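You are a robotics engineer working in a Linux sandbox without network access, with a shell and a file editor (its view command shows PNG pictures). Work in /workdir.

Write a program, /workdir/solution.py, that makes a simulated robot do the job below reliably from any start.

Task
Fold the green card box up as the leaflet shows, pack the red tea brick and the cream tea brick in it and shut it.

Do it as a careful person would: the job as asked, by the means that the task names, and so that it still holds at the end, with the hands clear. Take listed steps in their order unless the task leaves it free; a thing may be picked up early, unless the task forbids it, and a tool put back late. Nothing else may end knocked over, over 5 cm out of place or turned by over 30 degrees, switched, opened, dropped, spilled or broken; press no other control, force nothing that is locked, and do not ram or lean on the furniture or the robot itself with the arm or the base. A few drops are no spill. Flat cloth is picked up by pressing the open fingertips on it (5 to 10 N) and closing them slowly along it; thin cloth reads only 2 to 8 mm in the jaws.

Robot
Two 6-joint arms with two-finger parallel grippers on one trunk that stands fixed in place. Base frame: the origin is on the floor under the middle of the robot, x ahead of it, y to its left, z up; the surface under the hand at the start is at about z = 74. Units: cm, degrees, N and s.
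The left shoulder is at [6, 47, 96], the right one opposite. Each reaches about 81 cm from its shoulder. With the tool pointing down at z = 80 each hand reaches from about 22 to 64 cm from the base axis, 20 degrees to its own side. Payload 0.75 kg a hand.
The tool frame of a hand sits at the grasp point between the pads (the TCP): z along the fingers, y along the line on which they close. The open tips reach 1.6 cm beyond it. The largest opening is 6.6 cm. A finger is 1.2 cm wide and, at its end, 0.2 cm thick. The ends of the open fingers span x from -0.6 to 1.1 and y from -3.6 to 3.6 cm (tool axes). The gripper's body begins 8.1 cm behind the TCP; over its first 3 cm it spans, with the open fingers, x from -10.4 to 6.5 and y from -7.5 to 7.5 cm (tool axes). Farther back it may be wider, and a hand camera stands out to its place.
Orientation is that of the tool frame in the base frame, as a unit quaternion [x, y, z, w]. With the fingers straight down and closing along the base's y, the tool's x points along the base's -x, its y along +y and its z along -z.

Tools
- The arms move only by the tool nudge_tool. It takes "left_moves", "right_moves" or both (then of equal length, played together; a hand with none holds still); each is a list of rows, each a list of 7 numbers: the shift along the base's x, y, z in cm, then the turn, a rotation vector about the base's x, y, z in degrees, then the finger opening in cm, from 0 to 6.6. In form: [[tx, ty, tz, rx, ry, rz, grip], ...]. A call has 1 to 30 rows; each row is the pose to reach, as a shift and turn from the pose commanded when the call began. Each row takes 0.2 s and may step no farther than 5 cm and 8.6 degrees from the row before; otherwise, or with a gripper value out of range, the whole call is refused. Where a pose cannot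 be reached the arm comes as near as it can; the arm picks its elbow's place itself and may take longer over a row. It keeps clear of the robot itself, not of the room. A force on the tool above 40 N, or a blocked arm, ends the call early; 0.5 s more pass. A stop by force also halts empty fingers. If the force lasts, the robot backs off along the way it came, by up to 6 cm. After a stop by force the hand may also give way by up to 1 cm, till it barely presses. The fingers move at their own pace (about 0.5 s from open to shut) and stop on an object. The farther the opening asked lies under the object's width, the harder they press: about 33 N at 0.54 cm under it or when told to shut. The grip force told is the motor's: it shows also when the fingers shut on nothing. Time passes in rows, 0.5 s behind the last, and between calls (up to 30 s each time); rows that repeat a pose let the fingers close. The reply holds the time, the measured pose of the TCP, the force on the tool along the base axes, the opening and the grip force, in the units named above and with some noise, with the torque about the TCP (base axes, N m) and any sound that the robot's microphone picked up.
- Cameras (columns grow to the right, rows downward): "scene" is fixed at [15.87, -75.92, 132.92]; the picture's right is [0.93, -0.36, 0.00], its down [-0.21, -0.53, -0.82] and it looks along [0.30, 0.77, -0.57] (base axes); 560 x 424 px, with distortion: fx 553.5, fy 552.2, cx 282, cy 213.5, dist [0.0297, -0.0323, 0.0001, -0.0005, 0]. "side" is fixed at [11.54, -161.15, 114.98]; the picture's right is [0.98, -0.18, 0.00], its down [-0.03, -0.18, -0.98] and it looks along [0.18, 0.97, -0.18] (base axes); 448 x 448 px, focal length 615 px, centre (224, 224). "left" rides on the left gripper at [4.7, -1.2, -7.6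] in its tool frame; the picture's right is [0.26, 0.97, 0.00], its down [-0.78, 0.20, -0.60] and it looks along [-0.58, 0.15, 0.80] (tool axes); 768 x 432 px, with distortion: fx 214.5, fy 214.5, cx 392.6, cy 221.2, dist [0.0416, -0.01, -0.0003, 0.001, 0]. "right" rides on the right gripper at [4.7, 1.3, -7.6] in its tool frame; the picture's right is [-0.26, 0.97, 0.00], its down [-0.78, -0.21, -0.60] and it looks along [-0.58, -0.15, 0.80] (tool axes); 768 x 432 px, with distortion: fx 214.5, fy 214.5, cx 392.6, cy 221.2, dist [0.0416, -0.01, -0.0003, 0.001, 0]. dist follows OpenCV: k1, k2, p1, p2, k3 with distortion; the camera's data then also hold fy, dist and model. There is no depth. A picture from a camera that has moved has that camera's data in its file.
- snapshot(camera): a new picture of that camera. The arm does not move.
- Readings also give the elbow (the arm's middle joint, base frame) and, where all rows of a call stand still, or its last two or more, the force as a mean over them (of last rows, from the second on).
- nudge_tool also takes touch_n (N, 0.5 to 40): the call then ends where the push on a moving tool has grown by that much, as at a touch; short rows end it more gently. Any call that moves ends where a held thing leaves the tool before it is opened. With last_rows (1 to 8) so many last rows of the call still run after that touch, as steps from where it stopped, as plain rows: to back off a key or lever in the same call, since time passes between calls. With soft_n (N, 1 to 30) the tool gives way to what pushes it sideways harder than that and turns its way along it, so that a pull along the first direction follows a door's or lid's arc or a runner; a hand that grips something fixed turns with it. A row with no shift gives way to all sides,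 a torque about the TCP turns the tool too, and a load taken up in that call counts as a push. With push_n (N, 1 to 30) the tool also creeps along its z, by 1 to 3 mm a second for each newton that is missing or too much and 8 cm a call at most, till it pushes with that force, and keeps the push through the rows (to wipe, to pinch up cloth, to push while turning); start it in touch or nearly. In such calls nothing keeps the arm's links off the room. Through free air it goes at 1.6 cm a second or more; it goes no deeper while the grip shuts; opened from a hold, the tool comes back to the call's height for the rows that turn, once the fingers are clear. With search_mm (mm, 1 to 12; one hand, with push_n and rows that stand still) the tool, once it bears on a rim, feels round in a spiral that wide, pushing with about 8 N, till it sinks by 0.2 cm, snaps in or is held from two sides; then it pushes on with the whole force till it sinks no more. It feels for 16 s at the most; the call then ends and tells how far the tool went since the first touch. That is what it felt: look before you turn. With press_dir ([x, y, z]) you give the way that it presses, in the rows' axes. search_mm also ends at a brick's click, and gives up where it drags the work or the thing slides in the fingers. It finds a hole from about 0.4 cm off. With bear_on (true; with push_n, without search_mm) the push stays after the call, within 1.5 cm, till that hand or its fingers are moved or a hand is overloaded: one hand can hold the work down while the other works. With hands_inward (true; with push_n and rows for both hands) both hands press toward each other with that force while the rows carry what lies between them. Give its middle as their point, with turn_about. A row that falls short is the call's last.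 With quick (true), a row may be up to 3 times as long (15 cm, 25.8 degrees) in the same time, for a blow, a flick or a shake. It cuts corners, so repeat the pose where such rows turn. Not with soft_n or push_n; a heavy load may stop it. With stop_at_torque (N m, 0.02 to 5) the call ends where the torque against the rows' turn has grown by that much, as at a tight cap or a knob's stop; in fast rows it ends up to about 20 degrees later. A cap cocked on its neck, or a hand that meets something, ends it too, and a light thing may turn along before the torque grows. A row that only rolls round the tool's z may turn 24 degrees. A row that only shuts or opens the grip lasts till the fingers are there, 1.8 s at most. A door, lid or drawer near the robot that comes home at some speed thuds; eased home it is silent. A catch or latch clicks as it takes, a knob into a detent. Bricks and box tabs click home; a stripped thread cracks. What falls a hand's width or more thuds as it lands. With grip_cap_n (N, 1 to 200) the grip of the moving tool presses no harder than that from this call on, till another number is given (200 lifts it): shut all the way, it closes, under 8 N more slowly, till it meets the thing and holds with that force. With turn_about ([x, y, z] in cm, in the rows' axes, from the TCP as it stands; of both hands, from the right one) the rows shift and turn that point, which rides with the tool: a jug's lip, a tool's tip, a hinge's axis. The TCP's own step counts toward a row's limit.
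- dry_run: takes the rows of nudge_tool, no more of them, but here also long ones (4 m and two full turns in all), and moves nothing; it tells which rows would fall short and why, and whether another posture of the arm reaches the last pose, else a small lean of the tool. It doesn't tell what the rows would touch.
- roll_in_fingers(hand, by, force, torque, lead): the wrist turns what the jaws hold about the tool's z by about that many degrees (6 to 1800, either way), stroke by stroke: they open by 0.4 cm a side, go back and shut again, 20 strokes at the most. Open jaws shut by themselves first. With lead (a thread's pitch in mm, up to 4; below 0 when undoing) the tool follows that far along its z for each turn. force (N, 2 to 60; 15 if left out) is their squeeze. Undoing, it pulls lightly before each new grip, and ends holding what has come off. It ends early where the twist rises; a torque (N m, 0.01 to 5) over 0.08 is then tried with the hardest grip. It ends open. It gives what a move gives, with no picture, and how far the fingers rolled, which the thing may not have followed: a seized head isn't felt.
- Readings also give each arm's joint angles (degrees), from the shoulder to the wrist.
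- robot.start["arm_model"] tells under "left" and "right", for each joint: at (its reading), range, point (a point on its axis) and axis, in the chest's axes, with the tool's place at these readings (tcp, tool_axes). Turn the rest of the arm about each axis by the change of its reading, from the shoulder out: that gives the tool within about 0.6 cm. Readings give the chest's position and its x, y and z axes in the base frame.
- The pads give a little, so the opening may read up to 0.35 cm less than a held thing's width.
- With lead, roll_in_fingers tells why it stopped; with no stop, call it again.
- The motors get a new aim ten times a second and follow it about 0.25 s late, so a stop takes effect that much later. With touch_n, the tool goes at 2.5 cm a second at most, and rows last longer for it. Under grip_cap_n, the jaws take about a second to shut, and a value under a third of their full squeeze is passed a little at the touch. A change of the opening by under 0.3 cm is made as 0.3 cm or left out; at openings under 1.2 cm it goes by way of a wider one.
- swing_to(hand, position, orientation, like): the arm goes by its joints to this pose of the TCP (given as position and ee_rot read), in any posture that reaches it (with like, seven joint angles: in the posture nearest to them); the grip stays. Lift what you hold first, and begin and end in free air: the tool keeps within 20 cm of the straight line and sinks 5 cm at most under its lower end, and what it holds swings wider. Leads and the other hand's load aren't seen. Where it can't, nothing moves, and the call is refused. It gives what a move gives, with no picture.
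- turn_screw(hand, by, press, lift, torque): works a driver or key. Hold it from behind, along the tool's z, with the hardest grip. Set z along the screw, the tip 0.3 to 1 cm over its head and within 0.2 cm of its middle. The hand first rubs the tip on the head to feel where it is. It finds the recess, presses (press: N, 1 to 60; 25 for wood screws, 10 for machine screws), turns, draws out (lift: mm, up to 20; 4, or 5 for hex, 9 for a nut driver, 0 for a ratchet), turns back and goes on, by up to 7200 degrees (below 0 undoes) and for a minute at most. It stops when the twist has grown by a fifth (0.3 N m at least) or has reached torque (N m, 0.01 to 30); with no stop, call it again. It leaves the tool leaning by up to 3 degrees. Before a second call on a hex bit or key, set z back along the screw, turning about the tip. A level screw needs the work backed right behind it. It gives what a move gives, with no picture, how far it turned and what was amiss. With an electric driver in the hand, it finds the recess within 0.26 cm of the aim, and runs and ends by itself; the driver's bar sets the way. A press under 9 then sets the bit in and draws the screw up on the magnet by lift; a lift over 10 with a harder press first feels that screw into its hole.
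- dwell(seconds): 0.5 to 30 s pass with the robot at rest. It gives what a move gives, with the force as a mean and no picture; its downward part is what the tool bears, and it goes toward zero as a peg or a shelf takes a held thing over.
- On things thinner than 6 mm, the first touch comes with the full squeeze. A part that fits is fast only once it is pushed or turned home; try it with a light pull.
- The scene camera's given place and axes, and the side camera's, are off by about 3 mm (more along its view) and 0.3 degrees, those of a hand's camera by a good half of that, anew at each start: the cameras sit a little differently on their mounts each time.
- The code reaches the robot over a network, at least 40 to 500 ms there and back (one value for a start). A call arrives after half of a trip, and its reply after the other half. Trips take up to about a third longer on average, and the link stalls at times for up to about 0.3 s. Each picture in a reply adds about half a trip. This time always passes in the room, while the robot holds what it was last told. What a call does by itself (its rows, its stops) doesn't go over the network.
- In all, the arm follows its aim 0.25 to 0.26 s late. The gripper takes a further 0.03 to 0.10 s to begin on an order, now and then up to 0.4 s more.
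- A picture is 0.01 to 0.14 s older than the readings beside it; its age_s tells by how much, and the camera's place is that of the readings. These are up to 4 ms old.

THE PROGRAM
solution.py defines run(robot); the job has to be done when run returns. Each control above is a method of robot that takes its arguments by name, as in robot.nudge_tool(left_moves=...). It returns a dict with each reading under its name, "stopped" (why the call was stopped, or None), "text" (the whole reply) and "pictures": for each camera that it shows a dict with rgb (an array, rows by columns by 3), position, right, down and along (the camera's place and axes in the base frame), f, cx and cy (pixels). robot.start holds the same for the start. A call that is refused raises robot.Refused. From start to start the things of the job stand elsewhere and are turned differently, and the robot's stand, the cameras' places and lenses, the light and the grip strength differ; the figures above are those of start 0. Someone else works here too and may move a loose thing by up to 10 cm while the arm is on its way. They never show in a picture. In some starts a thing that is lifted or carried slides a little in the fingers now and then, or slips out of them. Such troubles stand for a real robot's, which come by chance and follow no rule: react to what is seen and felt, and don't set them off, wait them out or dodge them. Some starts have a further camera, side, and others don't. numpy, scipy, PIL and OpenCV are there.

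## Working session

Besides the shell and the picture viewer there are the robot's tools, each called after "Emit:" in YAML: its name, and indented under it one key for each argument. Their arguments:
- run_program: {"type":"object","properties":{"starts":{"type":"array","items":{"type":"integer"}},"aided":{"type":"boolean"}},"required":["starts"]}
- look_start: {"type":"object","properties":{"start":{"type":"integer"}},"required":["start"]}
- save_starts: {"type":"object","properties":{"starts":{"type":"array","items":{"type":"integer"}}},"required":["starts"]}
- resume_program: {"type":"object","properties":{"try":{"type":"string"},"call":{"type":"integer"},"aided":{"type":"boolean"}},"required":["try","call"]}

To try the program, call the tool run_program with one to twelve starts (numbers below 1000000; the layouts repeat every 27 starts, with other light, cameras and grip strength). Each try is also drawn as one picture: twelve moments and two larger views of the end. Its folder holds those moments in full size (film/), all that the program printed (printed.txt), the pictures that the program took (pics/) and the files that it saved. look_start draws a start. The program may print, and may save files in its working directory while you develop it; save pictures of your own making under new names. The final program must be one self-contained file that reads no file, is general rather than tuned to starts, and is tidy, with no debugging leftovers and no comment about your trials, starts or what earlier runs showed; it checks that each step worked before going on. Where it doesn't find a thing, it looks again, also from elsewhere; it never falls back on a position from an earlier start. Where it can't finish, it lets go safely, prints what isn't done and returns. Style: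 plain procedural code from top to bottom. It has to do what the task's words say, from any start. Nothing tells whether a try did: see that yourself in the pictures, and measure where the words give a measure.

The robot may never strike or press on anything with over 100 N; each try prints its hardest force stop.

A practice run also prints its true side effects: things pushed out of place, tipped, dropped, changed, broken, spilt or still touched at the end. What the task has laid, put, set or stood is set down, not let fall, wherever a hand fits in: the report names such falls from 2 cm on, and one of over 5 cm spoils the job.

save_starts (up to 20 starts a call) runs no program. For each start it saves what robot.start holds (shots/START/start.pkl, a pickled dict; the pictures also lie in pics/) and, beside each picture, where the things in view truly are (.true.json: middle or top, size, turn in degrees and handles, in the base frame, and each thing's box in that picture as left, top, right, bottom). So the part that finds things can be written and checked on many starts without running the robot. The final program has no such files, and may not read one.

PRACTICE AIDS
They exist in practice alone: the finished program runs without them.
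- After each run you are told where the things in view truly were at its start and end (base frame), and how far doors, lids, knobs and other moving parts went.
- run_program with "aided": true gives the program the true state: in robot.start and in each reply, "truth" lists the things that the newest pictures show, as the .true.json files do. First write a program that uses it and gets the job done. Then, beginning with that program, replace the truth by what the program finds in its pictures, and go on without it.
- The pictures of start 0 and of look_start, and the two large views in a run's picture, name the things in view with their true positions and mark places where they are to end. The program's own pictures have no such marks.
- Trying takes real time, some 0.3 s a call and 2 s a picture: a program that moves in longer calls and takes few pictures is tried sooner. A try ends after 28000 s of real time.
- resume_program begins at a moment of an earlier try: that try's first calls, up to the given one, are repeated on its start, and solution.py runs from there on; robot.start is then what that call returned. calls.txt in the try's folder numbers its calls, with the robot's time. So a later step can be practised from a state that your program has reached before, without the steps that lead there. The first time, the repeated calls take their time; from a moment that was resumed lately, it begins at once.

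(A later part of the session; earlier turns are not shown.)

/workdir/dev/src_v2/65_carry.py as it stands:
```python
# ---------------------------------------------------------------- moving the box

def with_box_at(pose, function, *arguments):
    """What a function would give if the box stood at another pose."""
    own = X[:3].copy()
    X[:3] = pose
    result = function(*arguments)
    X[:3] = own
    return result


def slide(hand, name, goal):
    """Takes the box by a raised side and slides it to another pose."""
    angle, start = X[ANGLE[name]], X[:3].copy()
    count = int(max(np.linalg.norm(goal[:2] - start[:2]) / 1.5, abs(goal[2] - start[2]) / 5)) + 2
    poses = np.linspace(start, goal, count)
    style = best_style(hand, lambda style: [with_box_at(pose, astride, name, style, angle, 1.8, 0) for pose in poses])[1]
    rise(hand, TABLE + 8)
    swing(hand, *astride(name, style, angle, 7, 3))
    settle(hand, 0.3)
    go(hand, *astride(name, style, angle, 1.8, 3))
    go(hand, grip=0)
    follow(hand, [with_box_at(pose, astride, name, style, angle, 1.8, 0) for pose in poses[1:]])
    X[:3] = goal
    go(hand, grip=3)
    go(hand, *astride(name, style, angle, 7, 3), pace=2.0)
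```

```bash
cd /workdir && cat src/60_fold.py src/62_ears.py src/65_carry.py
```

```text
# ---------------------------------------------------------------- folding panels that lie on the table

# panel: the middle of its crease, the way out to its edge, its width
STRIPS = {'flap': ((-23.8, 0), (-1, 0), 3.2), 'inner': ((11.36, 0), (1, 0), 4.39)}
for tag, sign in SIGN.items():
    STRIPS['side' + tag] = ((0, sign * 7.65), (0, sign), 4.15)
    STRIPS['wing' + tag] = ((-18.4, sign * 7.2), (0, sign), 3.35)
MOST_LEAN = 42


def slope(name):
    """The angle between a panel and the table."""
    return sum(X[ANGLE[part]] for part in (('front', 'top', 'inner') if name == 'inner' else (name,)))


def across(out, lean, style):
    """Tool axes with the jaws across a crease. The fingers lean inward, and tilt along the crease as the style says."""
    (cos, sin), (flip, tilt) = ray(lean), style
    opens = out * cos + EZ * sin
    return turn(opens * tilt) @ axes(out * sin - EZ * cos, flip * opens)


def corner(style):
    """How much lower than the middle of a tilted fingertip its corner lies."""
    return 0.5 * abs(np.sin(style[1] * RAD))


def straddle(name, style, inset, lean, grip, lift=0.0):
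    """Tool pose with one fingertip on the card inside a crease and the other, leaning up from it, outside."""
    (u, v), out, _ = STRIPS[name]
    out = toward(*out, 0)
    M = across(out, lean, style)
    height = CARD + lift + 0.2 * max(np.sin(lean * RAD), 0)
    return at(u, v, height) - out * inset - M @ tip_of(-style[0], grip) - across(out, lean, (1, 0))[:, 2] * corner(style), M, grip


def astride(name, style, angle, radius, grip):
    """Tool pose with the fingers on either face of a panel, their tips at a radius from its crease."""
    (u, v), out, _ = STRIPS[name]
    out, (cos, sin) = toward(*out, 0), ray(angle)
    M = across(out, angle - 90, style)
    return at(u, v, CARD / 2) + (out * cos + EZ * sin) * (radius + corner(style)) - M @ TIP, M, grip


def best_style(hand, way_for):
    """The way round of the jaws and the least tilt that leave a way room enough: that room, and the style."""
    best = None
    for tilt in (0, 10, -10, 18, -18, 25, -25, 32, -32):
        for flip in (1, -1):
            spare = min(room(hand, way_for((flip, tilt))), 1.5) - 0.02 * abs(tilt)
            best = (spare, (flip, tilt)) if best is None or spare > best[0] else best
        if best[0] > 1.3 - 0.02 * abs(tilt):
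            break
    return best


def fingertip(hand, side):
    p, M = tool(hand)
    return p + M @ tip_of(side, opening(hand))


def feel_flat_edge(hand, name, style, inset, grip):
    """Rolls on the outer fingertip, which stands on the table, till the inner one lands. Gives that lean."""
    lean, lowest = -(CARD / grip) / RAD - 3, np.inf
    for _ in range(9):
        ARM[hand]['spot'] = tip_of(0, grip)
        go(hand, *straddle(name, style, inset, lean, grip, -CARD - grip * np.sin(lean * RAD)), push=-EZ * 6)
        height = fingertip(hand, style[0])[2]
        if height > lowest + 0.025:
            break
        lean, lowest = lean + 1, min(lowest, height)
    return lean - max(height - lowest, 0) / grip / RAD


def prise(hand, name, style):
    """Grips from the card inside the crease to the panel's edge, and turns the hand up about the inner fingertip."""
    (u, v), out, width = STRIPS[name]
    out, rest, flip = toward(*out, 0), slope(name), style[0]
    flat = rest < 4
    inset = min(5.8 - width * np.cos(rest * RAD), 1.2 + rest / 16, 2.4)
    lean, span = -5.5 if flat else -1, inset + width * np.cos(rest * RAD)
    go(hand, *straddle(name, style, inset, lean, span + 0.7, width * np.sin(rest * RAD) + 0.9), pace=2.0)
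    settle(hand)
    if flat:
        lean = feel_flat_edge(hand, name, style, inset, span + 0.7)
    ARM[hand]['spot'] = tip_of(-flip, span)
    go(hand, *straddle(name, style, inset, lean, span + 0.7), push=-EZ * 3, rest=0)
    go(hand, push=-EZ * 16, rest=0)
    lean -= 0.45
    go(hand, *straddle(name, style, inset, lean, span - 0.2)[:2], width - 1.4, push=-EZ * 17 - out * 3,
       grip_cap_n=14 if rest < 20 else 12)
    caught=(opening(hand), round(float(fingertip(hand,flip)[2]-fingertip(hand,-flip)[2]),2))  # dev
    follow(hand, [(*straddle(name, style, inset, lean + (MOST_LEAN - lean) * f, span - 0.2 + (width - span) * f)[:2], None)
                  for f in np.linspace(0, 1, 10)[1:]], spin=6)
    note(hand, f'prise {name} rest {rest:.0f} a {inset:.1f} lean {lean:.1f} span {span:.2f} got {caught}->{opening(hand)} f {NOW["reply"][hand+"_finger_force"]}', name)  # dev
    inset = (at(u, v, 0) - fingertip(hand, -flip)) @ out
    follow(hand, [straddle(name, style, inset, lean, grip) for lean, grip in
                  zip(np.linspace(MOST_LEAN, 30, 5), np.linspace(opening(hand), 6.2, 5))],
           push=-EZ * 5, grip_cap_n=200, rest=0)
    follow(hand, [straddle(name, style, inset, 30, 6.2, 0.5)], push=(0, 0, 0), rest=0)
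    follow(hand, [straddle(name, style, inset, 30, 6.2, 5), over(name, style)], pace=2.0, spin=7)


def over(name, style):
    return straddle(name, style, 3.0, 0, 6.6, 6)


def bending(name, style, inset, angle):
    """Tool pose with one fingertip planted inside a crease and the other on the panel's outer face."""
    radius, (cos, sin) = 0.62 * min(STRIPS[name][2], inset), ray(angle)
    span, height = inset + radius * cos + sin * CARD / 2, radius * sin - (1 + cos) * CARD / 2
    return straddle(name, style, inset, np.arctan2(height, span) / RAD, min(np.hypot(span, height), 6.6))


def bend(hand, name, style, goal):
    """Turns a raised panel on about its crease, well past upright, since it springs back."""
    rest, width = slope(name), STRIPS[name][2]
    inset = min(width + 0.6, 5.9 - width * np.cos(rest * RAD))
    go(hand, *straddle(name, style, inset, 5, 6.6, 4), pace=2.0)
    settle(hand, 0.2)
    ARM[hand]['spot'] = tip_of(-style[0], 4)
    go(hand, *straddle(name, style, inset, 5, 6.6), push=-EZ * 3, rest=0)
    go(hand, push=-EZ * 14, rest=0)
    follow(hand, [bending(name, style, inset, angle) for angle in np.linspace(rest, goal, 14)], push=-EZ * 18, rest=3)
    note(hand, f'bend {name} rest {rest:.0f} g {opening(hand)} f {NOW["reply"][hand+"_finger_force"]} tips {local(fingertip(hand,-style[0]))} {local(fingertip(hand,style[0]))} want {goal}', name)  # dev
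    NOW['robot'].dwell(seconds=10)
    follow(hand, [bending(name, style, inset, angle) for angle in np.linspace(goal, 0.6 * goal - 5, 6)[1:]]
           + [straddle(name, style, inset, 12, 6.6)], push=-EZ * 5, rest=0)
    go(hand, *straddle(name, style, inset, 12, 6.6, 0.5), push=(0, 0, 0), rest=0)
    follow(hand, [straddle(name, style, inset, 12, 6.6, 4.5), over(name, style)], pace=2.0, spin=7)


def strip_way(name, style):
    return [straddle(name, style, inset, lean, 5) for inset, lean in ((1.2, -5), (1.2, 20), (2.7, MOST_LEAN), (4.2, 30))]


def plan_strip(name):
    """The room there is for folding a panel up, and the style and the hand that have most."""
    (u, v), out, width = STRIPS[name]
    landing = at(u, v, 0) + np.outer((-4.5, width + 1.2), toward(*out, 0))
    ground = min(on_table(landing).min(), gap_to_things(landing[1:]) - 1)
    if ground < 0:
        return ground, None, None
    plans = [(*best_style(hand, lambda style: strip_way(name, style)), hand) for hand in HANDS]
    spare, style, hand = max(plans, key=lambda plan: plan[0])
    return min(spare - 0.015 * abs(style[1]), ground + 0.5), style, hand


def work_strip(name, goal):
    """Lifts a panel, or bends it on to a goal once it stands high enough for that."""
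    arrange(lambda: plan_strip(name)[0], (44, 9, -65) if hangs_on(name, 'lid') else (40, 13, -50))
    _, style, hand = plan_strip(name)
    park(other(hand))
    approach(hand, lambda: over(name, style))
    rest = slope(name)
    try:
        if rest < 36:
            prise(hand, name, style)
        else:
            NOW['bends'] += 1
            bend(hand, name, style, goal)
    finally:
        expect({name: 30 if rest < 36 else 0.55 * goal})
    look(hand)


def fold_strip(name, goal, enough):
    """Bends a panel up to a goal, so that it springs back to about enough; each further bend gains less."""
    NOW['bends'] = 0
    till(lambda: slope(name) >= enough + 3 - 3 * NOW['bends'], lambda: work_strip(name, goal), 14, f'the {name} is not up')


def fold_sides():
    for name in sorted(('side+', 'side-'), key=lambda name: -plan_strip(name)[0]):
        fold_strip(name, 150, 78)
# ---------------------------------------------------------------- holding the card down, folding the ears

PIN_SPOTS = {'right': [(13.5, 0), (14, -5.5), (14, 5.5), (9, -4), (2, -1)],
             'left': [(-2, 0), (-9, 0), (-14, 0), (-14, 5), (-20, 0)]}


def plan_pin(hand, spots, other_way):
    """The best way for a hand to press its shut fingers on one of some spots while the other works: room and pose."""
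    best, card = (-np.inf, None), raised_card()
    for k, (u, v) in enumerate(spots):
        for tilt, roll in itertools.product(range(0, 43, 6), (0, 155, -155, 90, -90)):
            M = leaning(own_way(hand, at(u, v, 0)), tilt, roll)
            pose = at(u, v, CARD + 0.5 * np.sin(tilt * RAD) * abs(np.cos(roll * RAD))) - M @ TIP, M, 0.0
            most = min(1.5, margin(hand, [pose, drawn_back(pose, 6)]) / 2 - 1, on_table(at(u, v, 0)) - 1)
            most -= 0.1 * k + 0.005 * tilt
            if most > best[0]:
                spare = min(most, room(hand, [pose], other_way), 3 * gap_to_hand(pose, card) - 1)
                best = (spare, pose) if spare > best[0] else best
    return best


def drawn_back(pose, back, up=0.0):
    p, M, grip = pose
    return p - M[:, 2] * back + EZ * up, M, grip


def pin(hand, pose, force):
    travel(hand, *drawn_back(pose, 3, 6))
    ARM[hand]['spot'] = TIP
    follow(hand, [drawn_back(pose, 3, 2), drawn_back(pose, 0, 0.5)], pace=2.0, rest=0)
    go(hand, *pose, push=-EZ * force)


def unpin(hand):
    go(hand, push=(0, 0, 0), rest=0)
    go(hand, *drawn_back(aimed(hand), 4, 6), pace=2.0)


def pinching(name, spot, along, flip, grip, angles, back=0.0):
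    """Tool pose with the fingers on either face of a panel; spot and along are given on the flat blank."""
    place, own = on_panel(name, spot, angles)
    M = axes(own @ [*along, 0], flip * own[:, 2])
    return place - M @ (TIP + EZ * back), M, grip


def on_ear(name, style, angle, grip, back=0.0):
    (u, v), (flip, lean) = PANELS[name][1], style
    along = ray(lean)[::-1] * np.sign([u, -v])
    return pinching(name, (u + 3.0 * np.sign(u), 10.0 * np.sign(v)), along, flip, grip, {name: angle}, back)


def plan_ear(name):
    """Which hand folds an ear, how, and where the other one holds the card down; first comes the room it has."""
    plans = []
    for hand in HANDS:
        for style in [(flip, lean) for lean in (0, 8, -8, 16, -16) for flip in (1, -1)]:
            way = [on_ear(name, style, angle, 0) for angle in range(0, 151, 30)] + [on_ear(name, style, 0, 0, 5)]
            plans.append((min(room(hand, way), 2) - 0.02 * abs(style[1]), hand, style, way))
    plans = sorted(plans, key=lambda plan: -plan[0])[:3]
    for k, (spare, hand, style, way) in enumerate(plans):
        pin_spare, pose = plan_pin(other(hand), PIN_SPOTS[other(hand)], way) if spare > 0 else (spare, None)
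        plans[k] = min(spare, pin_spare), hand, style, pose
    return max(plans, key=lambda plan: plan[0])


def roll_ear(hand, name, style, goal):
    """Pinches an ear from above and rolls it round its crease."""
    rest = X[ANGLE[name]]
    go(hand, *on_ear(name, style, rest, 2.4, 2.2))
    settle(hand, 0.2)
    go(hand, *on_ear(name, style, rest, 2.4))
    go(hand, grip=0)
    caught=opening(hand)  # dev
    follow(hand, [on_ear(name, style, angle, 0) for angle in np.linspace(rest, goal, 20)[1:]], spin=8, rest=4)
    note(hand, f'ear {name} got {caught}->{opening(hand)} want {goal}', name)  # dev
    NOW['robot'].dwell(seconds=10)
    back = 0.62 * goal - 3
    follow(hand, [on_ear(name, style, angle, 0) for angle in np.linspace(goal, back, 9)[1:]], spin=8, rest=0)
    go(hand, grip=2.4)
    go(hand, *on_ear(name, style, back, 2.4, 5), pace=2.0)


def work_ear(name):
    arrange(lambda: plan_ear(name)[0], (40, 13, -50))
    _, hand, style, pose = plan_ear(name)
    park(hand)
    pin(other(hand), pose, 16)
    approach(hand, lambda: on_ear(name, style, X[ANGLE[name]], 2.4, 5))
    try:
        roll_ear(hand, name, style, 147)
    finally:
        expect({name: 75}, 28)
    NOW['bends'] += 1
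    unpin(other(hand))
    look(hand)


def fold_ears():
    for name in ('front ear+', 'back ear+', 'back ear-', 'front ear-'):
        NOW['bends'] = 0
        till(lambda: X[ANGLE[name]] >= 83 - 2 * NOW['bends'], lambda: work_ear(name), 5, f'the {name} is not in')
# ---------------------------------------------------------------- moving the box

USUAL = np.array([40, 7, -55.0])  # a pose of the box at which both arms reach it well
STANDS = np.array(block(range(32, 53, 2), range(-5, 20, 2), range(-105, -34, 5)), float)


def apart(a, b):
    """How unlike two poses of the box are, in cm."""
    return np.linalg.norm((np.array(a) - b) * [1, 1, 0.22], axis=-1)


def with_box_at(pose, function, *arguments):
    """What a function would give if the box stood at another pose."""
    own = X[:3].copy()
    X[:3] = pose
    result = function(*arguments)
    X[:3] = own
    return result


def footing():
    """What the box has to spare toward other things, the table's edge and the robot's stand."""
    points = outline_points(X)[::4]
    return min(gap_to_things(points) - 1.5, on_table(at(-4.5, 0, 0)) - 4, points[:, 0].min() - 12,
               points[points[:, 2] > TABLE + 3, 0].min(initial=99) - PLATE[0] - 1.5)


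def route(goal):
    """Poses through which the box can slide to a goal without touching anything, if there are such."""
    start, least = X[:3].copy(), min(footing(), 0) - 0.1
    f = np.linspace(0, 1, int(max(np.linalg.norm((goal - start)[:2]) / 1.5, abs(goal[2] - start[2]) / 5)) + 3)[:, None]
    for aside in sorted(block((0, -3, 3, -7, 7), (0, -3, 3, -7, 7), (0, -12, 12)), key=lambda aside: apart(aside, 0)):
        poses = start + (goal - start) * f + np.sin(np.pi * f) * aside
        if all(with_box_at(pose, footing) > least for pose in poses):
            return poses


def on_side(name, style, radius=2.1, grip=0.0):
    return astride(name, style, X[ANGLE[name]], radius, grip)


def plan_slide(poses):
    """The room there is for sliding the box through some poses, and the style, hand and side that have most."""
    poses = poses[np.linspace(0, len(poses) - 1, 6).astype(int)]
    plans = [(*best_style(hand, lambda style: [with_box_at(pose, on_side, name, style) for pose in poses]), hand, name)
             for hand in HANDS for name in ('side-', 'side+') if X[ANGLE[name]] > 60]
    return max(plans, key=lambda plan: plan[0])


def slide(goal):
    """Takes the box by a raised side and slides it toward a goal, as far as one grip allows."""
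    poses = route(goal)
    while poses is not None and len(poses) > 2 and plan_slide(poses)[0] < 0:
        poses = poses[:-2]
    if poses is None or len(poses) < 3:
        raise GiveUp('the box cannot be moved to where the hands reach it')
    _, style, hand, name = plan_slide(poses)
    print(f'slide {X[:3]} -> {poses[-1]} {hand} {name} {style}')  # dev
    park(other(hand))
    approach(hand, lambda: on_side(name, style, 7.5, 2.6))
    poses = poses + np.linspace(1, 0, len(poses))[:, None] * (X[:3] - poses[0])
    go(hand, *on_side(name, style, 5.2, 2.6))
    settle(hand, 0.3)
    go(hand, *on_side(name, style, grip=2.6))
    go(hand, grip=0)
    follow(hand, [with_box_at(pose, on_side, name, style) for pose in poses[1:]])
    X[:3] = poses[-1]
    go(hand, grip=2.6)
    go(hand, *on_side(name, style, 7.5, 2.6), pace=2.0)
    look(hand)


def best_pressing(spot, goal):
    """The room there is for pressing on a spot and drawing it to a goal, the two tool poses, and the hand."""
    plans = []
    for hand, tilt, roll in itertools.product(HANDS, range(0, 41, 4), (0, 160, -160)):
        M = leaning(own_way(hand, spot), tilt, roll)
        way = [(p - M @ TIP + EZ * corner((1, tilt)), M, 2.5) for p in (spot, goal)]
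        plans.append((min(room(hand, way + [drawn_back(way[0], 2, 4)]), 1.5) - 0.01 * tilt, way, hand))
    return max(plans, key=lambda plan: plan[0])


def drag(hand, way):
    """Presses the fingertips on a flat thing and draws it along."""
    park(other(hand))
    travel(hand, *drawn_back(way[0], 2, 4))
    ARM[hand]['spot'] = TIP
    go(hand, *way[0], push=-EZ * 7)
    go(hand, *way[1], push=-EZ * 7 + unit(way[1][0] - way[0][0]) * 2, pace=1.0)
    go(hand, push=(0, 0, 0), rest=0)
    go(hand, *drawn_back(way[1], 2, 4))


def drag_card(need):
    """Draws the card, which has no raised side yet, to a place near by where a step has more room, if there is one."""
    best, way, spot = min(need() + 0.4, 1.1) if need() > 0 else -np.inf, None, at(-3, 0, CARD)
    least = min(footing(), 0.5) - 0.1
    for step in sorted(np.array(block(range(-14, 15, 2), range(-14, 15, 2), [0])), key=np.linalg.norm)[1:]:
        cost = 0.03 * np.linalg.norm(step)
        if 1.1 - cost > best and all(with_box_at(X[:3] + step * f, footing) > least for f in (0.5, 1)):
            there = min(with_box_at(X[:3] + step, need), 1.1)
            spare, pressed, hand = best_pressing(spot, spot + step * 1.1) if there - cost > max(best, -0.3) else (0, None, None)
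            if spare > 0:
                best, way = there - cost, (hand, pressed, step)
    if way:
        print(f'drag card {way[2]} {way[0]}')  # dev
        drag(*way[:2])
        X[:3] += way[2]
        doubt(slice(0, 3), (1, 1, 3))
        look(way[0], False)
    return bool(way)


def arrange(need, usual, leeway=np.inf):
    """Unless a step has room as it is, moves the box to a pose where it has, as near as can be to the usual one."""
    for _ in range(5):
        if max(X[ANGLE['side+']], X[ANGLE['side-']]) <= 60:
            if drag_card(need):
                continue
            break
        spare = need()
        best, goal = (min(spare + 0.3, 1) - 0.06 * max(apart(X[:3], usual) - leeway, 0) if spare > 0 else -np.inf), None
        for pose in STANDS[np.argsort(apart(STANDS, usual))]:
            cost = 0.15 + 0.06 * apart(pose, usual)
            if 1 - cost <= best:
                break
            if apart(pose, X[:3]) > 2.5 and with_box_at(pose, footing) > 0.5:
                there = with_box_at(pose, need)
                if there > 0.3 and min(there, 1) - cost > best and route(pose) is not None:
                    best, goal = min(there, 1) - cost, pose
        if goal is None:
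            break
        slide(goal)
    if need() < 0:
        raise GiveUp('there is no place for the box where the hands have room')
```

```bash
cd /workdir && cat src/70_front.py src/80_lid.py src/90_run.py
```

```text
# ---------------------------------------------------------------- the double front wall

WALL = ('front', 'top', 'inner')
# the three angles to go through while creasing the top of the wall, each with its push along u and h
HEM = (((55, 8, 7), (-3, -7)), ((55, 14, 12), (-9, -12)), ((52, 30, 11), (-10, -12)), ((40, 58, 11), (-10, -10)),
       ((6, 106, 10), (-7, -3)), ((8, 60, 5), (0, 0)))


def on_edge(style, angle, back=0.0):
    """Tool pose with the outer fingertip against the front panel's edge, the panel raised as a whole to an angle."""
    M = across(toward(1, 0, 0), -15, style)
    cos, sin = ray(angle) * (8.83 + back)
    return at(6.92 + cos, 0, sin + corner(style)) - M @ tip_of(style[0], 5), M, 5.0


def on_inner_wall(style, angles, grip, back=0.0):
    """Tool pose with the fingers on either face of the inner wall."""
    place = on_panel('inner', (13.7 + corner(style), 0), dict(zip(WALL, angles)))[0]
    M = across(toward(1, 0, 0), max(sum(angles), 36) - 90, style)
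    return place - M @ TIP - across(toward(1, 0, 0), sum(angles) - 90, (1, 0))[:, 2] * back, M, grip


def behind_wall(style, angle, back=0.0):
    """Tool pose with the open jaws round the front panel, the outer finger behind the front wall."""
    M = across(toward(1, 0, 0), -30, style)
    cos, sin = ray(max(angle, 55))
    apex = on_panel('front', (11.4, 0), dict(front=angle))[0]
    tip = apex + toward(sin, 0, -cos) * CARD / 2 - toward(cos, 0, sin) * 1.5 + toward(back, 0, 0)
    tip += toward(cos, 0, sin) / sin * max(TABLE + 0.25 - tip[2], 0)
    return tip + EZ * corner(style) - M @ tip_of(style[0], 6.6), M, 6.6


def compass(style, u, h):
    """Tool pose with the inner fingertip at a place and the outer one, lower down, behind the upright front wall."""
    span, drop = 7.15 - u, max(h - np.interp(h, (1.9, 3.0, 4.8, 7.0), (1.3, 1.6, 2.7, 3.5)), 0)
    grip, M = np.hypot(span, drop), across(toward(1, 0, 0), -np.arctan2(drop, span) / RAD, style)
    return at(u, 0, h + corner(style)) - M @ tip_of(-style[0], grip), M, grip


def rolling(style, curl):
    """The same with the inner fingertip on the inner wall, which is curled over by an angle."""
    inner = np.interp(curl, (65, 90, 140, 160, 180), (21, 42, 48, 80, 105))
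    u, h = np.array([6.92, 4.24]) + ray(90 + curl - inner) * 0.68 + ray(90 + curl) * 3.0 + ray(curl) * CARD / 2
    return compass(style, u, h)


def clamping(style, grip, lean=0.0, height=1.6):
    """Tool pose with the fingers on either side of the double wall."""
    M = across(toward(1, 0, 0), lean, style)
    return at(6.58, 0, height + corner(style)) - M @ TIP, M, grip


def front_way(style):
    return [on_edge(style, 0), on_edge(style, 62, -1.2), on_inner_wall(style, (22, 0, 0), 0, 3.5), on_inner_wall(style, (22, 0, 0), 0),
            on_inner_wall(style, HEM[4][0], 0), behind_wall(style, 9), compass(style, 3.0, 8.6), clamping(style, 0, 18)]


def plan_front():
    """The room there is for the right hand to make the front wall, its style, and two poses for the left to hold the card."""
    landing = at(17.5, 0, 0)[None]
    spare, style = best_style('right', front_way)
    spare = min(spare + 0.5, on_table(landing)[0], gap_to_things(landing) - 1)
    if spare < 0:
        return spare, None, None, None
    far = plan_pin('left', [(-9, 2), (-9, 5)], [on_edge(style, 62, -1.2), on_inner_wall(style, HEM[3][0], 0)])
    near = plan_pin('left', [(-1.5, 4), (-3, 4)], [behind_wall(style, 9), behind_wall(style, 88), rolling(style, 75)])
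    return min(spare, far[0] + 0.5, near[0] + 0.5), style, far[1], near[1]


def lift_front(style):
    """Presses a fingertip against the edge of the front panel and carries it up and over."""
    hand, rest = 'right', max(X[ANGLE['front']] - 8, 0)
    approach(hand, lambda: drawn_back(on_edge(style, rest, 0.9), 0, 6))
    go(hand, *drawn_back(on_edge(style, rest, 0.9), 0, 0.8))
    settle(hand)
    ARM[hand]['spot'] = tip_of(style[0], 5)
    expect({'front': 20}, 10)
    if rest < 3:
        go(hand, *on_edge(style, 0, 0.9), push=-EZ * 3)
        go(hand, *on_edge(style, 0), push=toward(-9, 0, -1.5))
        go(hand, *on_edge(style, 3), push=toward(-8, 0, 2), rest=0)
        go(hand, *on_edge(style, 18), push=toward(-8, 0, 1), pace=0.6, rest=0)
    follow(hand, [on_edge(style, angle, np.interp(angle, (25, 62), (0, -1.2))) for angle in np.linspace(25, 62, 8)],
           push=toward(-3, 0, 0), pace=1.0)
    note(hand, 'lift', 'inner')  # dev
    go(hand, *on_edge(style, 35, 2), push=(0, 0, 0))


def hem(style):
    """Pinches the inner wall and bends it over, pushing along the front wall so that the wall's top takes the crease."""
    hand, angles = 'right', np.array([X[ANGLE[name]] for name in WALL])
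    go(hand, *on_inner_wall(style, angles, 2.0, 3.5))
    settle(hand, 0.2)
    go(hand, *on_inner_wall(style, angles, 2.0))
    go(hand, grip=0)
    ARM[hand]['spot'] = TIP + EZ * 2
    expect({'top': 50}, 20)
    expect({'front': 12, 'inner': 5}, 5)
    for goal, (u, h) in HEM:
        follow(hand, [on_inner_wall(style, step, 0) for step in np.linspace(angles, goal, 6)[1:]],
               push=toward(u, 0, h), spin=6)
        angles = goal
        if goal[1] > 50: note(hand, f'hem {goal} g {opening(hand)}', 'inner')  # dev
    go(hand, grip=2.4)
    go(hand, *on_inner_wall(style, angles, 2.4, 4))


def crease_front():
    """Lifts the front panel off the table and creases the top of the wall."""
    arrange(lambda: plan_front()[0], USUAL, 2)
    _, style, pose, _ = plan_front()
    park('right')
    pin('left', pose, 18)
    for _ in range(4):
        if X[ANGLE['front']] < 14:
            lift_front(style)
            look('right')
    if X[ANGLE['front']] >= 14:
        approach('right', lambda: on_inner_wall(style, [X[ANGLE[name]] for name in WALL], 2.0, 3.5))
        hem(style)
        look('right')
    unpin('left')


def raise_front(style):
    """Pushes the front wall upright from behind and brings the other finger over the inner wall."""
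    hand, rest = 'right', X[ANGLE['front']]
    approach(hand, lambda: drawn_back(behind_wall(style, rest, 1.0), 8))
    go(hand, *drawn_back(behind_wall(style, rest, 1.0), 0, 0.3))
    settle(hand, 0.2)
    ARM[hand]['spot'] = tip_of(style[0], 6.6)
    expect({'front': 60, 'inner': 40})
    go(hand, *behind_wall(style, rest), push=toward(-3, 0, 0))
    for start, goal in itertools.pairwise(np.linspace(rest, 87, 4)):
        cos, sin = ray(goal)
        follow(hand, [behind_wall(style, angle) for angle in np.linspace(start, goal, 4)[1:]],
               push=toward(-5 * sin - 2 * cos, 0, 3 * cos), pace=0.8, rest=0)
    note(hand, 'raised', 'inner')  # dev
    ARM[hand]['spot'] = TIP
    follow(hand, [compass(style, 2.0, 8.0), compass(style, 3.0, 8.6)], pace=0.8, push=toward(-3, 0, 0))


def roll(style):
    """Curls the inner wall over the ears with one fingertip; half way the left hand makes room."""
    hand, curl = 'right', 65
    follow(hand, [compass(style, 3.8, 7.0)], pace=0.4)
    for goal, (u, h) in ((95, (-1, -6)), (115, (0, -10)), (130, (0, -8)), (150, (0, -4)), (172, (0, -3))):
        follow(hand, [rolling(style, step) for step in np.linspace(curl, goal, 4)[1:]], push=toward(u, 0, h), pace=0.4)
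        curl = goal
        for force in (13, 17, 21):
            if goal == 130 and fingertip(hand, -style[0])[2] > TABLE + 3.3:
                go(hand, push=-EZ * force)
        if goal in (95, 130, 172): note(hand, f'roll {goal} tip {local(fingertip(hand,-style[0]))}', 'inner')  # dev
        if goal == 95:
            unpin('left')
            shift('left', toward(-8, 0, 3))


def latch(style):
    """Squeezes the double wall and strokes the inner one down till the tabs click into their slots."""
    hand = 'right'
    for squeeze in (16, 22, 200, 13, 19):
        go(hand, *clamping(style, 1.7, -3, 2.4), push=(0, 0, 0))
        go(hand, grip=0, grip_cap_n=squeeze, rest=3)
        note(hand, f'squeeze {squeeze} g {opening(hand)} clicks {NOW["clicks"]}', 'inner')  # dev
        if NOW['clicks'] < 2:
            go(hand, *clamping(style, 0, 0, 2.2), push=-EZ * 14, rest=0)
            go(hand, *clamping(style, 0, 18, 1.2), push=-EZ * 19, spin=3)
            note(hand, f'stroke g {opening(hand)} clicks {NOW["clicks"]}', 'inner')  # dev
        go(hand, grip=1.7, grip_cap_n=200, push=(0, 0, 0))
        if NOW['clicks'] >= 2:
            break
    go(hand, grip=3.5)
    go(hand, *clamping(style, 3.5, 0, 8))


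def make_front():
    """Raises the front wall and rolls its top and inner wall over the ears."""
    arrange(lambda: plan_front()[0], USUAL, 3)
    _, style, _, pose = plan_front()
    if X[ANGLE['front']] < 75:
        pin('left', pose, 18)
        raise_front(style)
        roll(style)
    else:
        approach('right', lambda: clamping(style, 5, 0, 7.5))
        go('right', *clamping(style, 5, 0, 2.4))
    latch(style)
    park('left')
    expect({name: 90 for name in ('side+', 'side-', 'front ear+', 'front ear-')}, 3)
    if NOW['clicks'] >= 2:
        expect({'front': 90, 'top': 83, 'inner': 97}, 1.5)
    doubt(slice(0, 3), (0.7, 0.7, 2))
    look('right')


def fold_front():
    till(lambda: X[ANGLE['top']] > 40, crease_front, 3, 'the top of the front wall is not creased')
    NOW['clicks'] = 0
    till(lambda: NOW['clicks'] >= 2, make_front, 4, 'the front wall is not locked')
# ---------------------------------------------------------------- the back wall and the lid

LID_POSE = (44, 8, -58)


def holding_flap(flip, back, flap, grip, away=0.0):
    """Tool pose with the fingers on either face of the flap."""
    return pinching('flap', (-25.3, 0), (1, 0), flip, grip, dict(back=back, lid=0, flap=flap), away)


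def cupping(flip, back, lid, away=0.0, ahead=0.0, grip=6.6):
    """Tool pose with one fingertip on the lid's outer face, at its end while it is low, and the other behind the box."""
    end = on_panel('lid', (-23.8, 0), dict(back=back, lid=lid))[0]
    lean = np.interp(back + lid, (45, 100, 160, 180), (25, 40, 40, 32))
    depth = np.interp(back + lid, (72, 100, 150), (2.5, 7.3, 8.6))
    M, (cos, sin) = across(toward(1, 0, 0), lean, (flip, 0)), ray(max(back + lid, 113 - lean))
    tip = end + toward(cos, 0, -sin) * depth - toward(sin, 0, cos) * (CARD / 2 + 0.15 + away)
    return tip + toward(ahead, 0, 0) - M @ tip_of(flip, grip), M, grip


def cupping_way(flip):
    return [cupping(flip, back, lid) for back, lid in ((24, 0), (70, 8), (90, 12), (90, 70), (90, 90))]


def best_flip(way_for):
    return max((room('left', way_for(flip)), flip) for flip in (1, -1))


def plan_back():
    """The room there is for raising the back wall; how the right hand holds, and how the left lifts and pushes."""
    hold = best_style('right', lambda style: [clamping(style, 3, 0, height) for height in (1.2, 7.5)])
    lift = best_flip(lambda flip: [holding_flap(flip, back, 63 + back / 2, 0, away) for back, away in ((0, 5), (0, 0), (48, 0))])
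    push = best_flip(lambda flip: cupping_way(flip)[:3])
    return min(hold[0] + 0.4, lift[0], push[0]), hold[1], lift[1], push[1]


def lift_lid(flip):
    """Lifts the lid and the back wall by the flap."""
    hand, flap = 'left', max(X[ANGLE['flap']], 66)
    approach(hand, lambda: holding_flap(flip, X[ANGLE['back']], flap, 3, 5))
    settle(hand, 0.3)
    go(hand, *holding_flap(flip, X[ANGLE['back']], flap, 3))
    go(hand, grip=0)
    ARM[hand]['spot'] = TIP
    expect({'back': 24}, 12)
    for back in (12, 24, 36, 48):
        cos, sin = ray(back)
        go(hand, *holding_flap(flip, back, flap + (88 - flap) * back / 48, 0),
           push=toward(2 * sin - 3 * cos, 0, 2 * cos + 3 * sin), rest=0)
    note(hand, f'lift lid g {opening(hand)}', 'lid')  # dev
    NOW['robot'].dwell(seconds=5)
    go(hand, *holding_flap(flip, 28, flap - 3, 0), push=(0, 0, 0))
    go(hand, grip=3.5)
    go(hand, *holding_flap(flip, 28, flap - 3, 3.5, 5))


def push_back_up(flip):
    """Gets behind the lid and pushes till the back wall stands."""
    hand, back, lid = 'left', X[ANGLE['back']] - 4, max(X[ANGLE['lid']], 0)
    approach(hand, lambda: drawn_back(cupping(flip, back, lid, 2.0), 0, 9))
    go(hand, *cupping(flip, back, lid, 2.0))
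    ARM[hand]['spot'] = tip_of(flip, 6.6)
    follow(hand, [cupping(flip, back + (92 - back) * f, lid + 12 * f, ahead=0.8 * f) for f in np.linspace(0, 1, 14)])
    note(hand, 'back up', 'lid')  # dev


def raise_back():
    """The right hand holds the box by its front wall while the left lifts the lid and stands the back wall up."""
    arrange(lambda: plan_back()[0], LID_POSE, 4)
    _, style, lift_flip, push_flip = plan_back()
    park('left')
    approach('right', lambda: clamping(style, 3.2, 0, 7.5))
    settle('right', 0.3)
    go('right', *clamping(style, 3.2, 0, 1.2))
    go('right', grip=0)
    ARM['right']['spot'] = TIP
    go('right', *clamping(style, 0, 5, 1.2), push=-EZ * 7)
    if X[ANGLE['back']] < 17:
        lift_lid(lift_flip)
        look('left')
    if X[ANGLE['back']] >= 17:
        lid = X[ANGLE['lid']]
        push_back_up(push_flip)
        expect({'back': 45}, 12)
        NOW['robot'].dwell(seconds=10)
        follow('left', [cupping(push_flip, back, lid) for back in np.linspace(90, 48, 8)] + [cupping(push_flip, 48, lid, 1.5)])
        shift('left', EZ * 8)
    go('right', *clamping(style, 3.2, 0, 1.2), push=(0, 0, 0))
    go('right', *clamping(style, 3.2, 0, 7.5))
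    look('left', False)


def before_front(M, u, h):
    """Tool pose with the shut fingertips at a place in the box's middle plane."""
    return at(u, 0, h) - M @ TIP, M, 0.0


def plan_shut():
    """The room there is for shutting the lid, the left hand's way round, and the right hand's axes."""
    spare, flip = best_flip(cupping_way)
    if spare < 0:
        return spare, None, None
    card = np.vstack([raised_card(dict(back=90, lid=lid)) for lid in range(20, 91, 10)])
    best = (-np.inf, None)
    for skew, tilt, roll in itertools.product((0, 20, 40, 60, 80), (18, 26, 34, 42), (0, 45, -45, 90, -90, 135, -135)):
        M = leaning(own_way('right', at(8, 0, 0)) + skew, tilt, roll)
        way = [before_front(M, 8.1, 0.4), before_front(M, 6.1, 6.8)]
        most = min(1.5, margin('right', way + [drawn_back(way[0], 6)]) / 2 - 1) - 0.005 * tilt
        if most > best[0]:
            there = min(most, gap_to_hand(way[0], card, False) - 1, room('right', way[:1], cupping_way(flip)[3:]))
            best = (there, M) if there > best[0] else best
    return min(spare, best[0] + 0.4, on_table(at(9, 0, 0))), flip, best[1]


def tuck_flap(flip, M):
    """The right hand bends the flap in while the left brings the lid down over it."""
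    go('right', push=(0, 0, 0))
    follow('right', [before_front(M, 10.5, 2), before_front(M, 9.5, 7.6)])
    settle('right', 0.2)
    note('right', 'beside', 'lid')  # dev
    for (u, h), force in (((7.6, 7.6), 1), ((6.8, 7.2), 4), ((6.1, 6.8), 5)):
        go('left', push=toward(2 + 0.8 * force, 0, -3), rest=0)
        go('right', *before_front(M, u, h), push=toward(-force, 0, -1), pace=0.5)
    note('right', f'pushed {local(fingertip("right",0))}', 'lid')  # dev
    for h, lid in ((6.0, 73), (5.3, 78)):
        go('right', *before_front(M, 6.1, h), push=toward(-5, 0, -2), pace=0.5)
        go('left', *cupping(flip, 90, lid, grip=5.0), push=toward(5, 0, -5))
    go('left', push=toward(5, 0, -8))
    note('right', f'down {local(fingertip("right",0))}', 'lid')  # dev
    go('right', *before_front(M, 8, 6), push=(0, 0, 0), pace=0.5)
    note('right', 'off', 'lid')  # dev
    follow('right', [before_front(M, 10, 5), before_front(M, 9.5, 1)])
    go('right', *before_front(M, 8.1, 0.4), push=-EZ * 10)


def shut():
    """With the right hand before the box as a stop, pushes the lid up and over, tucks the flap in and presses it home."""
    arrange(lambda: plan_shut()[0], LID_POSE, 3)
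    _, flip, M = plan_shut()
    park('left')
    look('right', False)
    pin('right', before_front(M, 8.1, 0.4), 10)
    start = max(X[ANGLE['lid']], 0) + 14
    push_back_up(flip)
    try:
        follow('left', [cupping(flip, 90, lid, ahead=0.5) for lid in np.linspace(min(start, 68), 68, 8)],
               pace=1.0, push=toward(2, 0, -4))
        go('left', *cupping(flip, 90, 68, grip=5.2))
        tuck_flap(flip, M)
        for lid, force in ((85, 8), (90, 12), (92, 20)):
            go('left', *cupping(flip, 90, lid, grip=5.2), push=toward(4, 0, -force))
        note('right', 'pressed', 'lid')  # dev
        NOW['robot'].dwell(seconds=10)
        go('left', push=(0, 0, 0))
        shift('left', toward(-0.5, 0, 1.5), pace=0.3)
        go('left', *drawn_back(cupping(flip, 60, 50, 2.0), 0, 5))
    finally:
        expect({'back': 55, 'lid': 55}, 8)
    unpin('right')
    park('left')
    park('right')
    see_lid()


def see_lid():
    """Tells a shut lid from one that has sprung open by which of the two fits a picture better."""
    view = take('left') if not travel('left', *next(viewpoints('left', at(-3, 0, 0), 30))) else None
    doubt(slice(0, 3), (0.5, 0.5, 1.5))
    known, results = (X.copy(), COV.copy()), []
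    for back, lid, flap, spread in ((87, 94, 85, 3), (85, 76, 75, 5), (55, 55, 70, 8)):
        X[:], COV[:] = known
        expect({'back': back, 'lid': lid, 'flap': flap}, spread)
        results.append(match(view, X, COV))
    print('see_lid', [(round(merit(r)), r[0][[ANGLE['back'], ANGLE['lid']]].round()) for r in results])  # dev
    found = accept(max(results, key=merit))
    report('left', found)  # dev
    if not found:
        look('left', False)


def is_shut():
    return X[ANGLE['back']] > 80 and X[ANGLE['back']] + X[ANGLE['lid']] > 173
# ---------------------------------------------------------------- the job

def fold_lid_edges():
    """Folds the wings and the flap in while the lid still lies on the table; the flap is to stay springy."""
    for name in sorted(('wing+', 'wing-'), key=lambda name: -plan_strip(name)[0]):
        fold_strip(name, 163, 92)
    fold_strip('flap', 100, 46)


def run(robot):
    begin(robot)
    steps = [('find the things', survey), ('make room', clear_ground), ('fold the sides up', fold_sides),
             ('fold the ears in', fold_ears), ('make the front wall', fold_front),
             ('fold the wings and the flap', fold_lid_edges),
             ('raise the back wall', lambda: till(lambda: X[ANGLE['back']] > 38, raise_back, 4, 'the back wall is not up')),
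             ('pack the red brick', lambda: pack_brick('red')), ('pack the cream brick', lambda: pack_brick('cream')),
             ('shut the lid', lambda: till(is_shut, shut, 4, 'the lid does not stay shut'))]
    steps = dev_steps(steps)  # dev
    try:
        while steps:
            mark(steps[0][0])  # dev
            steps[0][1]()
            del steps[0]
    except (GiveUp, Jam, robot.Refused) as trouble:
        print(f'Stopped: {trouble}. Not done: {", ".join(name for name, _ in steps)}.')
    back_off()
```

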